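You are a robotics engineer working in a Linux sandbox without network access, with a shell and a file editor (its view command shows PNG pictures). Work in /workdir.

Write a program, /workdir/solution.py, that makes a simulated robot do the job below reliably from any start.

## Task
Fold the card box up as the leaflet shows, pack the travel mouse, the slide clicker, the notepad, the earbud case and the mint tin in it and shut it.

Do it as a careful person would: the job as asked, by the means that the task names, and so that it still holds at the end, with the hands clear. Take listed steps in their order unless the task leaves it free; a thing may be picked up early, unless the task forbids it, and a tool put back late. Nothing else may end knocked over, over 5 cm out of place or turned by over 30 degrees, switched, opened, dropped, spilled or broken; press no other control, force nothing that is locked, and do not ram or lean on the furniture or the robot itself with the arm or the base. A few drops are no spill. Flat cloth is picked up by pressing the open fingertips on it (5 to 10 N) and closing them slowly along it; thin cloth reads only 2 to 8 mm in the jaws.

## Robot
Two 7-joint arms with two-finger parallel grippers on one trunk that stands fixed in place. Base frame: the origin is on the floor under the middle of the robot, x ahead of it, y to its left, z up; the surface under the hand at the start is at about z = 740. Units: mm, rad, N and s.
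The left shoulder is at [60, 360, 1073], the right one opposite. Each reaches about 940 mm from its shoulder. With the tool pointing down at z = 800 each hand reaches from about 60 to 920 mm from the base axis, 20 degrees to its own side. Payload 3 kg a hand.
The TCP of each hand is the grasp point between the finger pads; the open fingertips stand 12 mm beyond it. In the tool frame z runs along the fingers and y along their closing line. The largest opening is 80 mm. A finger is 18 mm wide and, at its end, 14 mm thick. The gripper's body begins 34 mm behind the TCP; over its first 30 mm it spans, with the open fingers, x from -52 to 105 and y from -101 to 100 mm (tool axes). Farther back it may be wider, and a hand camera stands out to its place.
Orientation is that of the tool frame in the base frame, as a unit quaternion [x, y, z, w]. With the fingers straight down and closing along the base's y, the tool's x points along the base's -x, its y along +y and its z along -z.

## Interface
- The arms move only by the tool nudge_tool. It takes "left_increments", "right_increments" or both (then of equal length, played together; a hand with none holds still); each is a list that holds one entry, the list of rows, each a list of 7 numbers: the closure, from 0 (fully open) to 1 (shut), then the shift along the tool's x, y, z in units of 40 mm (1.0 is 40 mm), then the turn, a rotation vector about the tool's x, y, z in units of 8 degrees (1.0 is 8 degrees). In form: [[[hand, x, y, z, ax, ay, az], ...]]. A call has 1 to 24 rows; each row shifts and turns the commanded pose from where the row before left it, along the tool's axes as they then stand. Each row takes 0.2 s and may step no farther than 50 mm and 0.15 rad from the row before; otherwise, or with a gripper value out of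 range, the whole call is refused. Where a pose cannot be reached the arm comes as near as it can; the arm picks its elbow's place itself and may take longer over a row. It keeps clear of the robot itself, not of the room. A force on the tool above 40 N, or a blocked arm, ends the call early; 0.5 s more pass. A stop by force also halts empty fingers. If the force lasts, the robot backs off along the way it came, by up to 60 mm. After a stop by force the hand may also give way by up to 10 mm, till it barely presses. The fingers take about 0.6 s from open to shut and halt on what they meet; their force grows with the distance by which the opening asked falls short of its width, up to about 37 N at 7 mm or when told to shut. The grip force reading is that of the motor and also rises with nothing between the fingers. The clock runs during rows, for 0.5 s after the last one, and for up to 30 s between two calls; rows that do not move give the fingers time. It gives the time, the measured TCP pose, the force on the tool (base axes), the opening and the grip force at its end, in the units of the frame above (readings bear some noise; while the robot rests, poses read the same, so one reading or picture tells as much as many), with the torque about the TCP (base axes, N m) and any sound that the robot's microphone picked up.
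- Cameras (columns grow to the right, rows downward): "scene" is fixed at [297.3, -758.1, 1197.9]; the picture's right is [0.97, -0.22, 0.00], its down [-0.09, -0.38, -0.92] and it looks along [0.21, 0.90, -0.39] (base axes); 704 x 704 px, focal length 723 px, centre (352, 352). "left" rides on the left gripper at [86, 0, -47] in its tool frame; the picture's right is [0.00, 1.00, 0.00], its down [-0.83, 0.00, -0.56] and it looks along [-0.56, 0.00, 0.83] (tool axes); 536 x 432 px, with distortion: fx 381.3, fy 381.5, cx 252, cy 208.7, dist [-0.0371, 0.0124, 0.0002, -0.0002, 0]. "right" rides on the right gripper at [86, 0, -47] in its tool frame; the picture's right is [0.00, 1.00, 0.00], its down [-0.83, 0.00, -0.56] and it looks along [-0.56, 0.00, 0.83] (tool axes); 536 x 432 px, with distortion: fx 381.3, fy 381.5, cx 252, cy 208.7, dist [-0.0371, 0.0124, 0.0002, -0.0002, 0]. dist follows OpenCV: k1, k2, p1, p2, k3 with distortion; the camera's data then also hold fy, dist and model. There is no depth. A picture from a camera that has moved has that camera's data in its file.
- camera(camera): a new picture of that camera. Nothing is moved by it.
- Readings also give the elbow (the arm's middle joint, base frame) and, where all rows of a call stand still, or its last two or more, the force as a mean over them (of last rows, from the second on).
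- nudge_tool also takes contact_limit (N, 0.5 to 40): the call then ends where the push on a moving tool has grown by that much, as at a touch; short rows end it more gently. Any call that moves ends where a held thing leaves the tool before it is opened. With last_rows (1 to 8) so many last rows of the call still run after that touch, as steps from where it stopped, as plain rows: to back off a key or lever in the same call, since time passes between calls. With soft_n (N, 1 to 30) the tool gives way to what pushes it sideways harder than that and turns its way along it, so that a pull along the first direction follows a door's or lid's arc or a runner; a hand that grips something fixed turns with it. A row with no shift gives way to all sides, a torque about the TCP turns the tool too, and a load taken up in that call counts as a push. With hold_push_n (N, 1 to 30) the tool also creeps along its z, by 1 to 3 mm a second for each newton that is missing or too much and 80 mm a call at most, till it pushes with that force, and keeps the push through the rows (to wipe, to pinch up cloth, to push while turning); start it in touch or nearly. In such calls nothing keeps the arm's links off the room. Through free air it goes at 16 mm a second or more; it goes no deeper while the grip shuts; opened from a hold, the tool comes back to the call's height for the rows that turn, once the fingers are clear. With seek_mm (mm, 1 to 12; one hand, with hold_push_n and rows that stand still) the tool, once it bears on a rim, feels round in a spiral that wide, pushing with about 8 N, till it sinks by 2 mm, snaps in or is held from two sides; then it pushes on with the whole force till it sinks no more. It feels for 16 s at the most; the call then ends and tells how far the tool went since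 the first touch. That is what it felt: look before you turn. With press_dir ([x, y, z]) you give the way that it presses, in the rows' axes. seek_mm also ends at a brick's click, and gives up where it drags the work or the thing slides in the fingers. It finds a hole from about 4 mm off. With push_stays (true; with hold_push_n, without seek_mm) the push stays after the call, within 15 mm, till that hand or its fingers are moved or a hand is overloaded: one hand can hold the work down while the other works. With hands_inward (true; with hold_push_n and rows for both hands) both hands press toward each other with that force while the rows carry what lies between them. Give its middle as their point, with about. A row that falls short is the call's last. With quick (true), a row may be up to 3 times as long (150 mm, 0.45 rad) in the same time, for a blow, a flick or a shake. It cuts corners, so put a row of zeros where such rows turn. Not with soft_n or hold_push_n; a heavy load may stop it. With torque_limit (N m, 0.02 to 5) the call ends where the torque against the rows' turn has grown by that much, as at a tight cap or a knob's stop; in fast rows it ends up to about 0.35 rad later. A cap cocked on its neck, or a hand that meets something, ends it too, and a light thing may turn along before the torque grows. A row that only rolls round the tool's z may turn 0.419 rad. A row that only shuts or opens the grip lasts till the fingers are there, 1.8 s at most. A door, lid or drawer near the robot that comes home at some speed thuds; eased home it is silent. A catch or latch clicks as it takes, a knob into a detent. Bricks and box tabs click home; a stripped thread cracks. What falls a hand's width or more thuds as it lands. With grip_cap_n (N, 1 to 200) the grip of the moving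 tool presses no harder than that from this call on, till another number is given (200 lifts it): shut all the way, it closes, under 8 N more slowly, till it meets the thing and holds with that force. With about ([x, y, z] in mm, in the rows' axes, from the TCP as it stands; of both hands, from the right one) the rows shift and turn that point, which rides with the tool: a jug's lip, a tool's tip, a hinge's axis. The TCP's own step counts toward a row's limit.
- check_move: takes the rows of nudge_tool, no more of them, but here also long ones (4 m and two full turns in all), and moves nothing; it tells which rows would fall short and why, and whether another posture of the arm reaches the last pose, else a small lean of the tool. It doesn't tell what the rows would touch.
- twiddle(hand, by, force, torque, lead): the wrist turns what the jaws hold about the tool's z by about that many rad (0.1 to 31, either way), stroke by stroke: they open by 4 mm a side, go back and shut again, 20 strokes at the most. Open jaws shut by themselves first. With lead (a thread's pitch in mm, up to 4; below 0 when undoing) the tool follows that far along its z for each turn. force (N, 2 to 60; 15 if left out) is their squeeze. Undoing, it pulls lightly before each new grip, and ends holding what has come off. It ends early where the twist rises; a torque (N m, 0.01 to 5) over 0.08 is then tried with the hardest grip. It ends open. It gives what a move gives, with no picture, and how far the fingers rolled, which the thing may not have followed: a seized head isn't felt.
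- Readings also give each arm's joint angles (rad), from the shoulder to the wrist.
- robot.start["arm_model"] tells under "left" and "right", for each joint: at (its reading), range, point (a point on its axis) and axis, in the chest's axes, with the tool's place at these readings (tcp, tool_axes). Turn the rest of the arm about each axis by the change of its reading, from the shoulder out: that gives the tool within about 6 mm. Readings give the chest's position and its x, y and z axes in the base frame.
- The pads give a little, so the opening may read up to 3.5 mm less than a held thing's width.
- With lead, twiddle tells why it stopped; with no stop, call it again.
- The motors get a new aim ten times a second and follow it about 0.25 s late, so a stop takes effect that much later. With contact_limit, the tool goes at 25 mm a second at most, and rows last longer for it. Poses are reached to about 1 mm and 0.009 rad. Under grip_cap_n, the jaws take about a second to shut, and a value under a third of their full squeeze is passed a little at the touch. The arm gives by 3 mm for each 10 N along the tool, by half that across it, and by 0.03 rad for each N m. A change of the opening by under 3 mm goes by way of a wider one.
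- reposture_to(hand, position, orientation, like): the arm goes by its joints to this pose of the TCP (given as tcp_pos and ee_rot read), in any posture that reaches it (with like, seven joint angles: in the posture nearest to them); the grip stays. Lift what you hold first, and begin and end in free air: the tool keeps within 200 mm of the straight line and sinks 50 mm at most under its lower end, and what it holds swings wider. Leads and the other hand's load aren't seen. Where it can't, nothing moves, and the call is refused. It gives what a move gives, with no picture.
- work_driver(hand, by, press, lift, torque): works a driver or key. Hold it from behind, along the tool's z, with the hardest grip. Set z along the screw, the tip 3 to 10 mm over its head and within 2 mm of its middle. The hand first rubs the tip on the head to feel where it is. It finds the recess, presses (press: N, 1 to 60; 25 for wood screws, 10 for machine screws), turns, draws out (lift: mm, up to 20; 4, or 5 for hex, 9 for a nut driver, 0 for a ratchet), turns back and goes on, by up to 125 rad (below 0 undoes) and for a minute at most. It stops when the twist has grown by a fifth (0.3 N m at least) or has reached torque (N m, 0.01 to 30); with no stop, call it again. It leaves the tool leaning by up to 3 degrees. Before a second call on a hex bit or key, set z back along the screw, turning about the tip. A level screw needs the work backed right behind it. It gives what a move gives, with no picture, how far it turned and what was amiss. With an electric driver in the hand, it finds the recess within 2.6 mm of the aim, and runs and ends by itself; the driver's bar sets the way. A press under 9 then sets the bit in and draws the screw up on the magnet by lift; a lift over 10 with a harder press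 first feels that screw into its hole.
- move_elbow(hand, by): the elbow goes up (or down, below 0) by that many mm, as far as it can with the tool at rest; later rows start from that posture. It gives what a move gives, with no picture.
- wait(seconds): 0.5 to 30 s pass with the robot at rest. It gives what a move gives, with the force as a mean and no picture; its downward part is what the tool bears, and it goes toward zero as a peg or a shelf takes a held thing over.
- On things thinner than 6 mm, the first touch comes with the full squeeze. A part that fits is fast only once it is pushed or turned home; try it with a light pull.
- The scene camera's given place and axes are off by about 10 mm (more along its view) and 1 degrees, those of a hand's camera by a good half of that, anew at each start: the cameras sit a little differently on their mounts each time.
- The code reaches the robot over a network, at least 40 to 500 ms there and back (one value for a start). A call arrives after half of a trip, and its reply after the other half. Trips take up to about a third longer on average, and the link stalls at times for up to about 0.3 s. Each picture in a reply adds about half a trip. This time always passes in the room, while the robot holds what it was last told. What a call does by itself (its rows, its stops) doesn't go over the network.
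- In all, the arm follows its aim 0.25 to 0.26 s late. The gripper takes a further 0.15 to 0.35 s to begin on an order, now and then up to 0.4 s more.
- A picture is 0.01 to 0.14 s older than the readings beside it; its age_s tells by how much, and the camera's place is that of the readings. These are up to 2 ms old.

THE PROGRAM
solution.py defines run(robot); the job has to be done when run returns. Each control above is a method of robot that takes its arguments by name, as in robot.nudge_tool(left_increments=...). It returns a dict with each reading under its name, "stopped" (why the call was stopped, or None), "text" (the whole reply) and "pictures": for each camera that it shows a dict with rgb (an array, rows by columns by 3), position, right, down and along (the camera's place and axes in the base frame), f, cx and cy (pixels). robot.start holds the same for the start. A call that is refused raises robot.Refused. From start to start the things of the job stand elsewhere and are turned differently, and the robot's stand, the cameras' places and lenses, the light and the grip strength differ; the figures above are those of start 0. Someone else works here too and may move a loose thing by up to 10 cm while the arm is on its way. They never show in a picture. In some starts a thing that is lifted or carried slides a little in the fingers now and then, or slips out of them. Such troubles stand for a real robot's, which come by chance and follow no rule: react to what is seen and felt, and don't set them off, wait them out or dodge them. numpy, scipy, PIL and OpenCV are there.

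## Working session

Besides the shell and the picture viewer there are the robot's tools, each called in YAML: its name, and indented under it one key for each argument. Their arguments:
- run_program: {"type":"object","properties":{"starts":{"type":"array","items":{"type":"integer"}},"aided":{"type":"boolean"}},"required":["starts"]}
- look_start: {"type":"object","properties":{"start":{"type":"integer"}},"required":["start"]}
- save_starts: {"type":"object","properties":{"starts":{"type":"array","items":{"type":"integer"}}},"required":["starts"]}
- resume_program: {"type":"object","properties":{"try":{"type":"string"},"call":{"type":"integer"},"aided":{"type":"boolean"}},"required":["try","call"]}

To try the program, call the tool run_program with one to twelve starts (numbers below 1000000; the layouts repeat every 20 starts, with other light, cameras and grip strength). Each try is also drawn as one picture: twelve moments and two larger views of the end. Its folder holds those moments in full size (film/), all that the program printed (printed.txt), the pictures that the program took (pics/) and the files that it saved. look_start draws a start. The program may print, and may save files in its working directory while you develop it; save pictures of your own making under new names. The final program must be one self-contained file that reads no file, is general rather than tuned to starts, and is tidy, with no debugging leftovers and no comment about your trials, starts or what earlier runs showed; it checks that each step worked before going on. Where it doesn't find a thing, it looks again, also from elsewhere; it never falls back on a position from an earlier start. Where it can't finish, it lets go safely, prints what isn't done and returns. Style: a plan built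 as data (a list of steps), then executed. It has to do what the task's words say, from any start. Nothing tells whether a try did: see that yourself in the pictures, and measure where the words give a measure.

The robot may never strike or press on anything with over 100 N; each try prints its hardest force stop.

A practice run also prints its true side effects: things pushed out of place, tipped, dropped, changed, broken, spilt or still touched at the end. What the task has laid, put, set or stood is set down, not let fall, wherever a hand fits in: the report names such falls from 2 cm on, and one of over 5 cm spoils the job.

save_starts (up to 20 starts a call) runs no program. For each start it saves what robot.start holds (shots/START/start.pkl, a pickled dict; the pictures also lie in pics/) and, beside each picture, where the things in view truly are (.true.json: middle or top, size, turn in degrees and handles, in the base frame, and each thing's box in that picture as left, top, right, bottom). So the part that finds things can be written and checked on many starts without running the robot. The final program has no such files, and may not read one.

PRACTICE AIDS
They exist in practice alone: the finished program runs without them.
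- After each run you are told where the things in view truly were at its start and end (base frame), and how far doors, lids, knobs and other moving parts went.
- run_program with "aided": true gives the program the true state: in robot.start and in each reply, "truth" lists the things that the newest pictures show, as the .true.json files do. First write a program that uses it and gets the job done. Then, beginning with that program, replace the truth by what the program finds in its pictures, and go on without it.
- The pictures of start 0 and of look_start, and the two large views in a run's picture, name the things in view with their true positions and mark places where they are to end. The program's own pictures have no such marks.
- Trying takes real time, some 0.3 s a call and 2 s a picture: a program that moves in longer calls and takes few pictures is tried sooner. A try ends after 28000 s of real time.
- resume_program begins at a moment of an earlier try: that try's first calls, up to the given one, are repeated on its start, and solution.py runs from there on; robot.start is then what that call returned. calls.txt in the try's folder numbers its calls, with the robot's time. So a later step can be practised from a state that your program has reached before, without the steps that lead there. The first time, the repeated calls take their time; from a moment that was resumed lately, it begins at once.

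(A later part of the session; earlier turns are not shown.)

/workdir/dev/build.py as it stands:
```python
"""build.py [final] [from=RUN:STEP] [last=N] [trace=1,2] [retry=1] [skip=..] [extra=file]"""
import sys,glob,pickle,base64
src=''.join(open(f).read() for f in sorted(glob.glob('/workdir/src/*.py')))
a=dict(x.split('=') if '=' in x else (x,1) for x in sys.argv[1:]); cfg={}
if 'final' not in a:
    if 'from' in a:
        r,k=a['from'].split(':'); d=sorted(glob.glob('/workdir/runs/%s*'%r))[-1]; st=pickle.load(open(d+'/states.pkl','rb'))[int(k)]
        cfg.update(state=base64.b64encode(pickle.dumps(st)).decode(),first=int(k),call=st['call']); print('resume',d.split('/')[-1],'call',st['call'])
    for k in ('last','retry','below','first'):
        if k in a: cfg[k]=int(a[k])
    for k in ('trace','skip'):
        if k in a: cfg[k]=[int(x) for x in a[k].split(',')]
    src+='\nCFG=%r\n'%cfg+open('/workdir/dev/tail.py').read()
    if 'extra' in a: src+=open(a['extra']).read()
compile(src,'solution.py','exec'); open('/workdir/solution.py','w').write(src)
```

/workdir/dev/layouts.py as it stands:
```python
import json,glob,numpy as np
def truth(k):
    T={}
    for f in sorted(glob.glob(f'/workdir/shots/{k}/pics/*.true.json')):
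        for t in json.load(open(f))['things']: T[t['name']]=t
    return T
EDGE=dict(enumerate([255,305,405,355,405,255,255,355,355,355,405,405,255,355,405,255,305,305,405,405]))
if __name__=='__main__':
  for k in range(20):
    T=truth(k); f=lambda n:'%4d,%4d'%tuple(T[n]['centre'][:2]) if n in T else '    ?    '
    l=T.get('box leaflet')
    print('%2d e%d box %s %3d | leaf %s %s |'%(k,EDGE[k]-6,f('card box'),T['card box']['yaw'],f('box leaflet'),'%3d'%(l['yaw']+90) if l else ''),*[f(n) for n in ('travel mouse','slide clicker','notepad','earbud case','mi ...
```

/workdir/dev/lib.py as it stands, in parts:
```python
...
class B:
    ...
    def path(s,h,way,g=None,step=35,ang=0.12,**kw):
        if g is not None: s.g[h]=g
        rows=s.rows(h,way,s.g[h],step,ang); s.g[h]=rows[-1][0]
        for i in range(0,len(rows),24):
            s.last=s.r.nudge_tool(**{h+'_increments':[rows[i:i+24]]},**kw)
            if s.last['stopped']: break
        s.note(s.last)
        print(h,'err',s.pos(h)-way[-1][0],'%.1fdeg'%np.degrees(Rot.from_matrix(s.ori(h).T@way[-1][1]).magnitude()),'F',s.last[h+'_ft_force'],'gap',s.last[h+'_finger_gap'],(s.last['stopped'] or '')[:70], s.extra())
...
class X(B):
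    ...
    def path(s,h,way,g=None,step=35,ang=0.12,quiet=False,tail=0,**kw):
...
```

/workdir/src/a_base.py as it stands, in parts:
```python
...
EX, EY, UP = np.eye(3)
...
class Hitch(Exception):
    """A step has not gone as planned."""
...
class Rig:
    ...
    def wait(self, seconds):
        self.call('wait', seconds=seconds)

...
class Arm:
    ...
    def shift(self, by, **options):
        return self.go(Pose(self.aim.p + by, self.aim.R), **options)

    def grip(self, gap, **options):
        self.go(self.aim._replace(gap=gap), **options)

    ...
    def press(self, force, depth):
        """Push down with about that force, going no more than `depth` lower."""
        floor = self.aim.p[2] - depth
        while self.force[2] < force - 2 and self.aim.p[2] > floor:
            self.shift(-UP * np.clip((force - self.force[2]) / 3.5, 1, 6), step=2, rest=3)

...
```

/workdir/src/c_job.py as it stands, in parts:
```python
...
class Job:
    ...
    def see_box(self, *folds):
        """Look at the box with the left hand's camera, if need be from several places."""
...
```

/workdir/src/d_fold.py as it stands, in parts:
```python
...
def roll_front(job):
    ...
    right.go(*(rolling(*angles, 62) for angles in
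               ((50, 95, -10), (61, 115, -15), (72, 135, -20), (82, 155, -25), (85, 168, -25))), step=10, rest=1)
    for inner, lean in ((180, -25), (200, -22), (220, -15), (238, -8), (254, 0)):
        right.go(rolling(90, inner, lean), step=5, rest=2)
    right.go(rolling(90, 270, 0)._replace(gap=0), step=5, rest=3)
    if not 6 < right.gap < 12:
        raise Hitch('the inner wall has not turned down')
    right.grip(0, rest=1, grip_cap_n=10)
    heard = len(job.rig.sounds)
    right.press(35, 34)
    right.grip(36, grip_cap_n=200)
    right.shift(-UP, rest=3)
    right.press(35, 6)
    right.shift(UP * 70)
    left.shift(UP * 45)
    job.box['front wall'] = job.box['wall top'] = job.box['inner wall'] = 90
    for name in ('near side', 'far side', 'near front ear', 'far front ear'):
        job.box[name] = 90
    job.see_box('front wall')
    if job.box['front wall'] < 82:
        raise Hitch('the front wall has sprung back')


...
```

resume_program:
  try: "060_start10"
  call: 255
  aided: true

```text
start 10: the program ran to its end; ended at 607 s after 4 calls; force stops 0; side effects: desk box front is still touched; desk box inner is still touched; desk box lid is still touched; desk box roll is still touched; picture: runs/061_start10/film.png
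truly, at the start (base frame, mm): card box middle [549.0, 168.0, 741.0], turned 8.0 degrees; travel mouse middle [509.0, -123.0, 754.0], turned 71.0 degrees; card box inside top [548.0, 170.0, 743.0], turned 8.0 degrees; slide clicker middle [582.0, -250.0, 749.0], turned 136.0 degrees; notepad middle [680.0, -200.0, 750.0], turned -14.0 degrees; earbud case middle [647.0, -71.0, 751.0], turned 41.0 degrees; mint tin middle [770.0, -204.0, 749.0], turned 34.0 degrees; blue bag roll middle [505.0, -375.0, 822.0], turned -90.0 degrees; black bag roll middle [600.0, -375.0, 822.0], turned -90.0 degrees; green bag roll middle [695.0, -375.0, 822.0], turned -90.0 degrees; rod middle [600.0, -463.0, 760.0], turned -90.0 degrees; card box right side middle [668.0, 185.0, 741.0], turned to 0.0 degrees (shut 90.0, open 0.0); card box back wall middle [533.0, 273.0, 741.0], turned to -0.0 degrees (shut 90.0, open 0.0); card box front wall middle [564.0, 63.0, 741.0], turned to -0.0 degrees (shut 90.0, open 0.0); card box right back ear middle [653.0, 290.0, 741.0], turned to 0.0 degrees (shut 90.0, open 0.0); card box right front ear middle [684.0, 79.0, 741.0], turned to -0.0 degrees (shut 90.0, open 0.0)
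truly, at the end (base frame, mm): card box middle [522.0, 117.0, 742.0], turned 0.0 degrees; travel mouse middle [509.0, -123.0, 754.0], turned 71.0 degrees; card box inside top [522.0, 119.0, 743.0], turned 0.0 degrees; slide clicker middle [582.0, -250.0, 749.0], turned 136.0 degrees; earbud case middle [647.0, -71.0, 751.0], turned 41.0 degrees; card box front wall middle [523.0, 35.0, 766.0], turned to 89.8 degrees (shut 90.0, open 0.0); card box inner wall middle [523.0, 42.0, 767.0], turned to 98.7 degrees (shut 90.0, open 0.0); card box wall top middle [523.0, 39.0, 791.0], turned to 81.8 degrees (shut 90.0, open 0.0); card box lid middle [521.0, 324.0, 741.0], turned to 0.6 degrees (shut 90.0, open 0.0); card box right front ear middle [591.0, 39.0, 767.0], turned to 89.7 degrees (shut 90.0, open 0.0); card box lid flap middle [520.0, 421.0, 741.0], turned to 0.2 degrees (shut 90.0, open 0.0); card box left front ear middle [455.0, 38.0, 767.0], turned to 89.7 degrees (shut 90.0, open 0.0); card box right lid wing middle [632.0, 328.0, 742.0], turned to 1.2 degrees (shut 90.0, open 0.0); card box left lid wing middle [410.0, 327.0, 742.0], turned to 0.5 degrees (shut 90.0, open 0.0); card box right side middle [619.0, 118.0, 766.0], turned to 88.8 degrees (shut 90.0, open 0.0); card box left side middle [425.0, 116.0, 766.0], turned to 88.8 degrees (shut 90.0, open 0.0)
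truly, parts that move: card box right side turns from 90 (shut) to 0 (open) degrees: 0 at the start, 0 to 90.3 on the way, 88.8 at the end; card box back wall turns from 90 (shut) to 0 (open) degrees: -0 at the start, -0 to 3.6 on the way, -0 at the end; card box front wall turns from 90 (shut) to 0 (open) degrees: -0 at the start, -0 to 91 on the way, 89.8 at the end; card box right back ear turns from 90 (shut) to 0 (open) degrees: 0 at the start, 0 to 85 on the way, 84.4 at the end; card box right front ear turns from 90 (shut) to 0 (open) degrees: -0 at the start, -0 to 97.2 on the way, 89.7 at the end; card box left back ear turns from 90 (shut) to 0 (open) degrees: 84.8 at the start, 84.1 to 84.8 on the way, 84.1 at the end; card box left side turns from 90 (shut) to 0 (open) degrees: 85.5 at the start, 83.8 to 88.8 on the way, 88.8 at the end; card box left front ear turns from 90 (shut) to 0 (open) degrees: 85.3 at the start, 84.8 to 96.8 on the way, 89.7 at the end
start [90.2, 66.4, 113.4] F [-6.1 -5.6 32.2] 33.2 [  3.5 -78.5  20.1] g 9.1 []
wait3 [89.9, 71.0, 109.1] F [-5.2 -4.4 32.2] 32.9 [  3.8 -78.5  19.6] g 9.2 []
   ! 238 wait:137  heard: click, click
wait10 [89.6, 80.6, 99.9] F [-3.4 -4.4 30. ] 30.5 [  4.1 -78.6  18.6] g 9.3 ['click, click']
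down [89.7, 80.9, 99.6] F [-2.  -5.3 30.7] 31.2 [  4.1 -78.5  18.6] g 9.3 ['click, click']
wait3 [89.8, 81.7, 98.7] F [-0.9 -5.  29. ] 29.4 [  4.2 -78.5  18.5] g 9.3 ['click, click']
end t=607 real 28 table 740.0 FW90 wt82 iw99 ns84 nfe90 nbe84 fs84 ffe90 fbe84
```

```bash
cd /workdir && python3 - <<'EOF'
p='src/d_fold.py'; s=open(p).read()
old=s[s.index("    heard = len(job.rig.sounds)\n"):s.index("    right.shift(UP * 70)\n    left.shift(UP * 45)")]
s=s.replace(old,'''    job.rig.sounds.clear()
    for _ in range(12):                         # the creases give way slowly under a steady push
        clicked = any('click' in sound for sound in job.rig.sounds)
        right.press(35, 34)
        job.rig.wait(6)
        if clicked:
            break
    right.shift(UP * 8, step=4)
    right.grip(36, grip_cap_n=200)
''')
s=s.replace('''    job.see_box('front wall')
    if job.box['front wall'] < 82:
        raise Hitch('the front wall has sprung back')
''','''    if not clicked:
        raise Hitch('the tabs have not clicked home')
    job.see_box()
''')
open(p,'w').write(s)
EOF
python3 dev/build.py from=060:10 trace=11,12,13,14,15,16,17,18 below=70
```

```text
resume 060_start10 call 236
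```

resume_program:
  try: "060_start10"
  call: 236
  aided: true

```text
start 10: the program ran to its end; ended at 1068 s after 225 calls; force stops 0; side effects: none; picture: runs/062_start10/film.png
truly, at the start (base frame, mm): card box middle [549.0, 168.0, 741.0], turned 8.0 degrees; travel mouse middle [509.0, -123.0, 754.0], turned 71.0 degrees; card box inside top [548.0, 170.0, 743.0], turned 8.0 degrees; slide clicker middle [582.0, -250.0, 749.0], turned 136.0 degrees; notepad middle [680.0, -200.0, 750.0], turned -14.0 degrees; earbud case middle [647.0, -71.0, 751.0], turned 41.0 degrees; mint tin middle [770.0, -204.0, 749.0], turned 34.0 degrees; blue bag roll middle [505.0, -375.0, 822.0], turned -90.0 degrees; black bag roll middle [600.0, -375.0, 822.0], turned -90.0 degrees; green bag roll middle [695.0, -375.0, 822.0], turned -90.0 degrees; rod middle [600.0, -463.0, 760.0], turned -90.0 degrees; card box right side middle [668.0, 185.0, 741.0], turned to 0.0 degrees (shut 90.0, open 0.0); card box back wall middle [533.0, 273.0, 741.0], turned to -0.0 degrees (shut 90.0, open 0.0); card box front wall middle [564.0, 63.0, 741.0], turned to -0.0 degrees (shut 90.0, open 0.0); card box right back ear middle [653.0, 290.0, 741.0], turned to 0.0 degrees (shut 90.0, open 0.0); card box right front ear middle [684.0, 79.0, 741.0], turned to -0.0 degrees (shut 90.0, open 0.0)
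truly, at the end (base frame, mm): card box middle [503.0, 104.0, 741.0], turned 0.0 degrees; travel mouse middle [509.0, -123.0, 754.0], turned 71.0 degrees; card box inside top [503.0, 106.0, 743.0], turned 0.0 degrees; slide clicker middle [582.0, -250.0, 749.0], turned 136.0 degrees; notepad middle [680.0, -200.0, 750.0], turned -14.0 degrees; earbud case middle [647.0, -71.0, 751.0], turned 41.0 degrees; mint tin middle [770.0, -204.0, 749.0], turned 34.0 degrees; card box wall top middle [503.0, 25.0, 791.0], turned to 88.6 degrees (shut 90.0, open 0.0); card box inner wall middle [503.0, 29.0, 767.0], turned to 91.9 degrees (shut 90.0, open 0.0); card box front wall middle [503.0, 22.0, 766.0], turned to 89.5 degrees (shut 90.0, open 0.0); card box lid flap middle [503.0, 33.0, 764.0], turned to 85.1 degrees (shut 90.0, open 0.0); card box lid middle [503.0, 110.0, 787.0], turned to 93.3 degrees (shut 90.0, open 0.0); card box left lid wing middle [411.0, 108.0, 768.0], turned to 89.7 degrees (shut 90.0, open 0.0); card box right lid wing middle [596.0, 107.0, 768.0], turned to 87.9 degrees (shut 90.0, open 0.0); card box left side middle [406.0, 104.0, 766.0], turned to 89.5 degrees (shut 90.0, open 0.0); card box right side middle [600.0, 104.0, 766.0], turned to 89.5 degrees (shut 90.0, open 0.0)
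truly, parts that move: card box right side turns from 90 (shut) to 0 (open) degrees: 0 at the start, 0 to 90.3 on the way, 89.5 at the end; card box back wall turns from 90 (shut) to 0 (open) degrees: -0 at the start, -0.1 to 90.5 on the way, 89.9 at the end; card box front wall turns from 90 (shut) to 0 (open) degrees: -0 at the start, -0 to 90.8 on the way, 89.5 at the end; card box right back ear turns from 90 (shut) to 0 (open) degrees: 0 at the start, 0 to 90.1 on the way, 89.6 at the end; card box right front ear turns from 90 (shut) to 0 (open) degrees: -0 at the start, -0 to 92.9 on the way, 89.6 at the end; card box left back ear turns from 90 (shut) to 0 (open) degrees: 84.8 at the start, 83.5 to 90.1 on the way, 89.6 at the end; card box left side turns from 90 (shut) to 0 (open) degrees: 85.5 at the start, 83.9 to 89.5 on the way, 89.5 at the end; card box left front ear turns from 90 (shut) to 0 (open) degrees: 85.3 at the start, 84.5 to 92.9 on the way, 89.6 at the end
-1,2,0,0 lf89 L(-0,283,19 F0,0,-0 g3) R(1,-63,85 F-1,1,0 g70)
    . 396 let_go:889 box 2,-2,1,0,0 lf49 L(-0,283,18 F0,-0,0 g50) R(1,-63,85 F0,-0,1 g70)
    . 397 let_go:890 box 2,-3,1,0,0  L(0,283,64 F0,-0,-0 g50) R(1,-63,85 F0,-0,-1 g70)
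  see#8  0.95 moved [ 2.2  8.  -0. ] err [ 0.2  1.3 -0. ] lf=51 |  (lf49)
16 raise the back wall call 401 t=935
    . 404 hold_wall:882 box -0,-1,1,0,0  R(-1,-78,39 F-0,-0,-1 g40)
    . 405 hold_wall:883 box -0,-0,2,0,0 iw101 R(-1,-79,38 F-0,0,0 g10)
    . 406 carry:865 box 1,-0,2,0,0  R(1,-78,38 F-0,0,0 g10)
    . 407 tip:872 box 1,-3,20,0,13  R(1,-88,39 F-0,-0,-0 g10)
    . 409 lift_back:1218 box 1,-3,19,0,12 l-1 L(2,271,54 F-1,-0,-1 g80) R(1,-88,39 F1,0,1 g10)
    . 410 lift_back:1219 box 1,-0,4,0,1 l8 L(2,272,54 F0,1,-1 g80) R(1,-79,39 F-0,-1,0 g10)
    . 415 let_go:889 box 1,-0,1,0,0 wt77 l0 L(3,317,92 F1,0,0 g80) R(1,-79,39 F-0,-1,0 g36)
  see#9  0.89 moved [ 1.8 -0.2  0. ] err [ 0.8 -0.1  0. ] bw=44 | bw42 (bw42)
17 shut the lid call 421 t=989
  see#10  0.92 moved [ 0.1 -0.2  0. ] err [ 0.9 -0.3  0.1] | 
    . 426 shut_lid:1252 box -1,0,1,-0,0  L(-0,360,96 F-0,-0,-0 g80) R(0,-129,43 F1,0,0 g80)
    . 427 shut_lid:1253 box -1,0,1,-0,0  L(-0,360,96 F-0,-0,0 g80) R(0,-98,44 F0,0,-1 g80)
    . 439 shut_lid:1261 box -9,0,1,-0,0 iw103 bw90 l76 lf100 nbe90 fbe90 fw87 L(3,54,71 F-3,7,20 g80) R(0,-85,69 F0,-6,-4 g80)
    . 442 shut_lid:1265 box -9,-1,1,-0,0 l83 lf95 L(3,52,67 F1,2,16 g80) R(-1,-161,101 F-0,1,-0 g80)
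    . 443 shut_lid:1265 box -9,-1,1,-0,0 l88 lf92 L(3,50,65 F0,3,18 g80) R(-1,-161,101 F0,-0,-0 g80)
    . 444 shut_lid:1265 box -9,-2,1,-0,0 l91 L(3,49,63 F1,4,19 g80) R(-1,-161,101 F-1,-1,-1 g80)
    . 445 shut_lid:1265 box -9,-2,1,-0,0  L(3,48,63 F-1,6,24 g80) R(-1,-161,101 F-0,0,-0 g80)
    . 447 shut_lid:1267 box -10,-3,1,-0,0 l93 L(0,47,69 F0,-0,0 g80) R(-1,-161,101 F0,0,0 g80)
  see#11  0.95 moved [-9.5 -1.3 -0.3] err [ 0.3  1.3 -0.2] | lf88
18 press the front home call 452 t=1049
    . 455 pin:851 box -0,-1,1,0,0  R(0,-81,68 F-0,-1,0 g80)
    . 456 pin:852 box -0,-0,1,0,0  R(-1,-80,65 F-2,-3,10 g80)
    . 457 press_front:1279 box -0,-0,1,0,0 wt82 iw98 lf86 R(-0,-79,65 F-5,-3,20 g80)
    . 458 press_front:1279 box -0,-0,1,0,0 wt87 iw93 R(-0,-79,64 F-8,-7,29 g80)
    . 459 press_front:1279 box -0,-0,1,0,0  R(-0,-79,64 F-7,-4,32 g80)
    . 460 press_front:1279 box -0,-0,1,0,0  R(-0,-79,64 F-7,-5,33 g80)
end t=1068 real 578 table 740.0 FW90 wt89 iw92 bw90 l93 lf85 ns90 nfe90 nbe90 nw90 fs90 ffe90 fbe90 fw88
```

```bash
cd /workdir && grep -v '^    \.' runs/062_start10/printed.txt | cut -c1-170; sed -n '/^11 /,/^12 /p' runs/062_start10/printed.txt | cut -c1-150
```

```text
10 roll the inner wall in call 236 t=552
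   ! 244 roll_front:1149 row 5 (right hand): the held thing left the tool; the commanded 
   ! 247 roll_front:1149 row 4 (right hand): the held thing left the tool; the commanded 
   ! 250 roll_front:1149 row 4 (right hand): the held thing left the tool; the commanded 
   ! 262 wait:137  heard: click, click
  see#0  0.98 moved [ 1.3 -0.8 -0.4] err [ 0.2 -0.6 -0.1] | FW90 wt81 iw98 ns89 nfe90 nbe84 fs89 ffe90 fbe84
11 raise the far wing call 272 t=631
  see#1  0.83 moved [ 8.5 -4.3  0.2] err [ 0.4 -0.3  0.2] fw=51 |  (fw50)
12 set the far wing square call 293 t=672
  see#2  0.88 moved [-4.  -1.2  3.1] err [ 0.4 -1.4  0.3] fw=66 | fw64 (fw64)
  see#3  0.88 moved [0.1 0.1 0.5] err [ 0.5 -1.3 -0.2] fw=87 | fw85 (fw85)
13 raise the near wing call 318 t=738
  see#4  0.98 moved [-7.8 -2.9 -0.7] err [-0.2  0.1  0.3] nw=51 |  (nw49)
14 set the near wing square call 340 t=786
  see#5  0.98 moved [12.4 -9.9 -9.6] err [ 0.3  0.2 -0.3] nw=51 | nw49 (nw49)
  see#6  0.97 moved [ 5.3 -2.2 -2.4] err [ 0.6  0.1 -0.7] nw=74 | nw73 (nw73)
  see#7  0.96 moved [ 0.8  0.4 -0.6] err [ 0.4  0.5 -0.2] nw=91 | nw90 (nw90)
15 raise the flap of the lid call 379 t=892
  see#8  0.95 moved [ 2.2  8.  -0. ] err [ 0.2  1.3 -0. ] lf=51 |  (lf49)
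16 raise the back wall call 401 t=935
  see#9  0.89 moved [ 1.8 -0.2  0. ] err [ 0.8 -0.1  0. ] bw=44 | bw42 (bw42)
17 shut the lid call 421 t=989
  see#10  0.92 moved [ 0.1 -0.2  0. ] err [ 0.9 -0.3  0.1] | 
  see#11  0.95 moved [-9.5 -1.3 -0.3] err [ 0.3  1.3 -0.2] | lf88
18 press the front home call 452 t=1049
end t=1068 real 578 table 740.0 FW90 wt89 iw92 bw90 l93 lf85 ns90 nfe90 nbe90 nw90 fs90 ffe90 fbe90 fw88
11 raise the far wing call 272 t=631
    . 275 hold_wall:882 box -0,1,2,0,0  R(-1,-79,37 F1,1,0 g40)
    . 276 hold_wall:883 box -0,-0,2,0,0 iw99 R(-1,-79,37 F-1,-1,0 g9)
    . 277 carry:865 box 0,-1,2,0,0  R(-1,-79,38 F0,-1,-0 g9)
    . 278 tip:872 box 0,-2,16,0,10  R(-1,-86,37 F1,-1,0 g9)
    . 280 hook:973 box 0,-2,15,0,10 l-4 L(106,214,35 F-1,1,0 g80) R(-1,-86,37 F-1,-0,-0 g9)
    . 281 hook:974 box 0,-2,15,0,10  L(85,216,43 F0,-1,-0 g80) R(-1,-86,37 F-0,0,-0 g9)
    . 282 lift_lid_flap:1191 box 1,-0,4,0,2 l5 L(85,216,42 F0,-1,-1 g80) R(-0,-78,38 F1,1,1 g9)
    . 283 lift_lid_flap:1192 box 0,-0,15,-1,8 wt79 l0 L(85,216,43 F0,-0,-0 g80) R(-1,-78,38 F1,0,-1 g70)
    . 284 clasp:977 box -9,-4,16,1,9 fw61 L(85,216,43 F-0,-0,-0 g3) R(-1,-78,38 F1,-0,-0 g70)
    . 286 seat:983 box -10,-4,3,1,1 fw68 L(85,216,17 F-1,1,0 g3) R(-2,-78,82 F-0,-0,-0 g70)
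    . 287 stand_flap:995 box 0,-3,2,0,0 fw93 L(91,215,15 F0,0,2 g3) R(11,-78,82 F-0,-0,-1 g70)
    . 288 stand_flap:996 box -2,-4,3,0,1 fw89 L(92,214,18 F-1,-0,0 g3) R(12,-78,82 F0,-0,0 g70)
    . 289 let_go:889 box -2,-4,1,0,0 fw50 L(93,214,19 F-1,1,-1 g50) R(12,-78,82 F-0,-0,0 g70)
    . 290 let_go:890 box -2,-4,1,0,0  L(91,215,65 F0,-0,-0 g50) R(12,-78,81 F0,0,-0 g70)
  see#1  0.83 moved [ 8.5 -4.3  0.2] err [ 0.4 -0.3  0.2] fw=51 |  (fw50)
12 set the far wing square call 293 t=672
```

View /workdir/runs/062_start10/film.png

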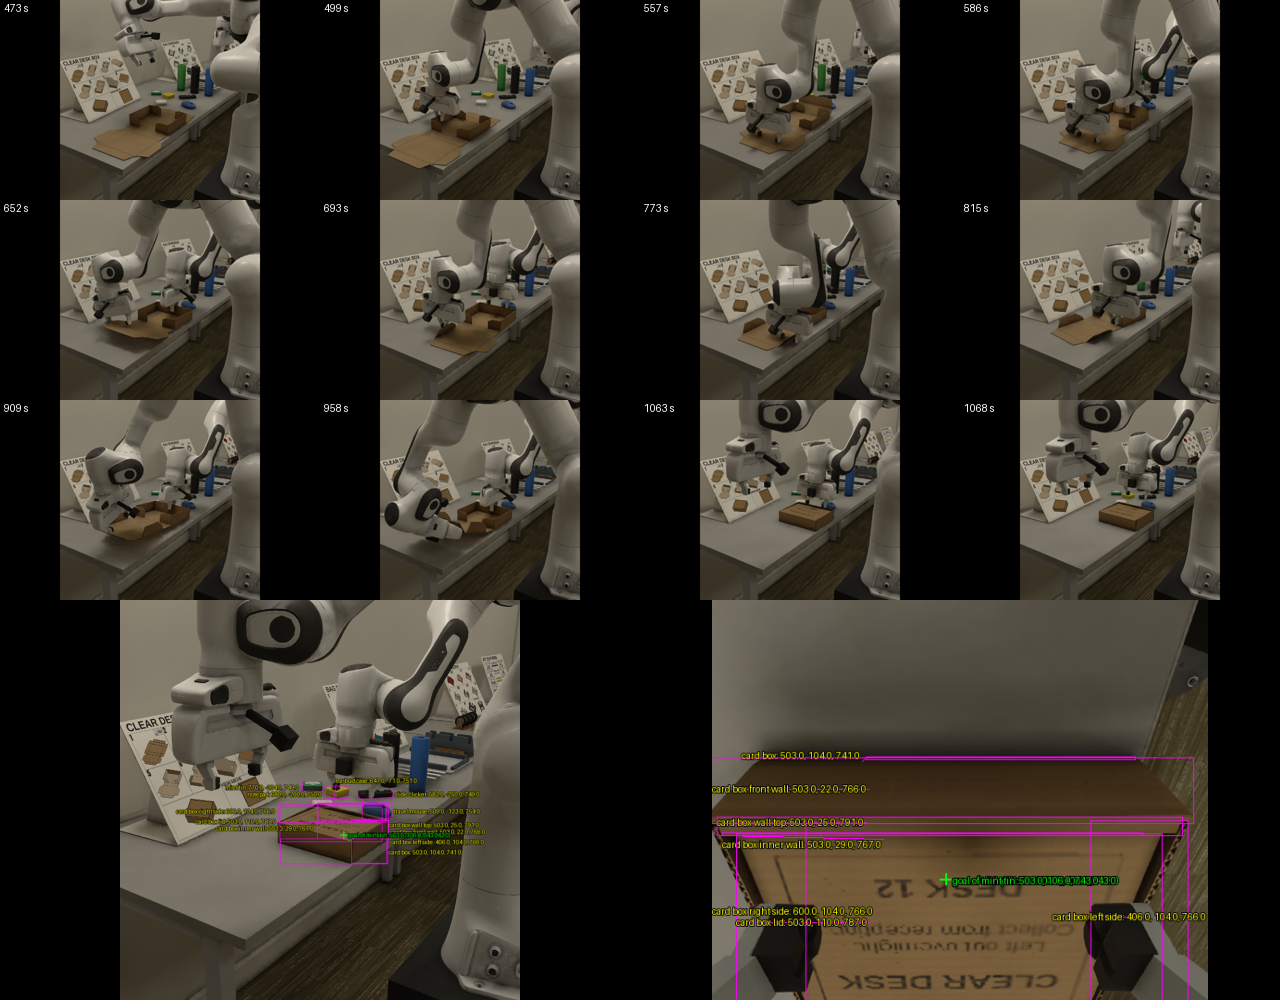

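```bash
cd /workdir && python3 dev/layouts.py | cut -c1-150; python3 - <<'EOF'
import sys; sys.path.insert(0,'/workdir/dev')
from layouts import truth
T=truth(10)
for n,t in T.items():
    if 'card box ' not in n: print(n,{k:v for k,v in t.items() if k not in('name','box')})
EOF
```

```text
 0 e249 box  408, 200   5 | leaf  702, 209   9 |  330, -77  443,-216  320,-202  676, -76  521, -29 | roll  450,-325
 1 e299 box  503,  71  -2 | leaf  785, -15   0 |  437,-222  481,-319  589,-280  548,-168  671,-349 | roll  500,-475
 2 e399 box  589, 266 -25 | leaf     ?      |  456, -20  491,-183  629,-151  726,-125  665,  -5 | roll  600,-275
 3 e349 box  519, 117  23 | leaf     ?      |  457,-170  628,-242  514,-264  683,-330  629,-139 | roll  550,-425
 4 e399 box  561, 140  10 | leaf     ?      |  594,-280  479,-246  767,-244  742,-151  600,-126 | roll  600,-425
 5 e249 box  403, 244   1 | leaf  723, 274  -4 |  349, -58  423,-198  573,-110  481, -22  587,-233 | roll  450,-325
 6 e249 box  469, 188  -5 | leaf  714, 194  -3 |  541,-193  371,-218  664, -99  319, -42  422, -87 | roll  450,-325
 7 e349 box  496, 173 -17 | leaf     ?      |  425,-165  592,-202  673,-108  539,-107  678,-190 | roll  550,-375
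 8 e349 box  492, 181 -15 | leaf     ?      |  500, -95  500,-222  641,-249  691,-174  647, -69 | roll  550,-325
 9 e349 box  511, 232  30 | leaf     ?      |  440, -66  630, -68  509,-196  711,-244  602,-227 | roll  550,-325
10 e399 box  549, 168   8 | leaf     ?      |  509,-123  582,-250  680,-200  647, -71  770,-204 | roll  600,-375
11 e399 box  546,  91 -22 | leaf     ?      |  514,-208  704,-172  488,-303  655,-278  767,-359 | roll  600,-475
12 e249 box  441, 241  15 | leaf  719, 136  -7 |  337, -82  500,-197  504,  13  408,  13  294,  25 | roll  450,-275
13 e349 box  496, 119   9 | leaf     ?      |  451,-145  652,-142  425,-290  611,-246  754,-143 | roll  550,-375
14 e399 box  583,  60   7 | leaf     ?      |  521,-212  639,-374  619,-259  711,-278  721,-149 | roll     ?    
15 e249 box  450, 193  10 | leaf  718, 141  -2 |     ?      513, -99  592,-241  409,-185  505,-188 | roll  450,-375
16 e299 box  500,  35  14 | leaf  785,  47   0 |  384,-184  512,-279  465,-393  385,-335  651,-252 | roll  500,-475
17 e299 box  457, 159  -7 | leaf     ?      |  429, -83  423,-185  569,-290  399,-297  581, -70 | roll  500,-375
18 e399 box  594,  66  23 | leaf     ?      |  533,-205  564,-334  777,-332  697,-255  780,-240 | roll  600,-475
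19 e399 box  559, 243  26 | leaf     ?      |  569, -60  474,-163  668,-252  718,-104  622,-161 | roll  600,-325
card box {'centre': [549.0, 168.0, 741.0], 'size': [193.0, 163.0, 3.0], 'yaw': 8.0, 'tilt': 0, 'foot_top_z': [740.0, 743.0]}
travel mouse {'centre': [509.0, -123.0, 754.0], 'size': [54.0, 89.0, 28.0], 'yaw': 71.0, 'tilt': 0, 'foot_top_z': [740.0, 768.0]}
slide clicker {'centre': [582.0, -250.0, 749.0], 'size': [32.0, 100.0, 18.0], 'yaw': 136.0, 'tilt': 0, 'foot_top_z': [740.0, 758.0]}
notepad {'centre': [680.0, -200.0, 750.0], 'size': [50.0, 50.0, 20.0], 'yaw': -14.0, 'tilt': 0, 'foot_top_z': [740.0, 760.0]}
earbud case {'centre': [647.0, -71.0, 751.0], 'size': [56.0, 44.0, 22.0], 'yaw': 41.0, 'tilt': 0, 'foot_top_z': [740.0, 762.0]}
mint tin {'centre': [770.0, -204.0, 749.0], 'size': [60.0, 42.0, 19.0], 'yaw': 34.0, 'tilt': 0, 'foot_top_z': [740.0, 759.0]}
blue bag roll {'centre': [505.0, -375.0, 822.0], 'size': [52.0, 52.0, 164.0], 'yaw': -90.0, 'tilt': 0, 'foot_top_z': [740.0, 904.0]}
black bag roll {'centre': [600.0, -375.0, 822.0], 'size': [52.0, 52.0, 164.0], 'yaw': -90.0, 'tilt': 0, 'foot_top_z': [740.0, 904.0]}
green bag roll {'centre': [695.0, -375.0, 822.0], 'size': [52.0, 52.0, 164.0], 'yaw': -90.0, 'tilt': 0, 'foot_top_z': [740.0, 904.0]}
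rod {'centre': [600.0, -463.0, 760.0], 'size': [12.0, 12.0, 236.0], 'yaw': -90.0, 'tilt': 90, 'foot_top_z': [753.0, 767.0]}
```

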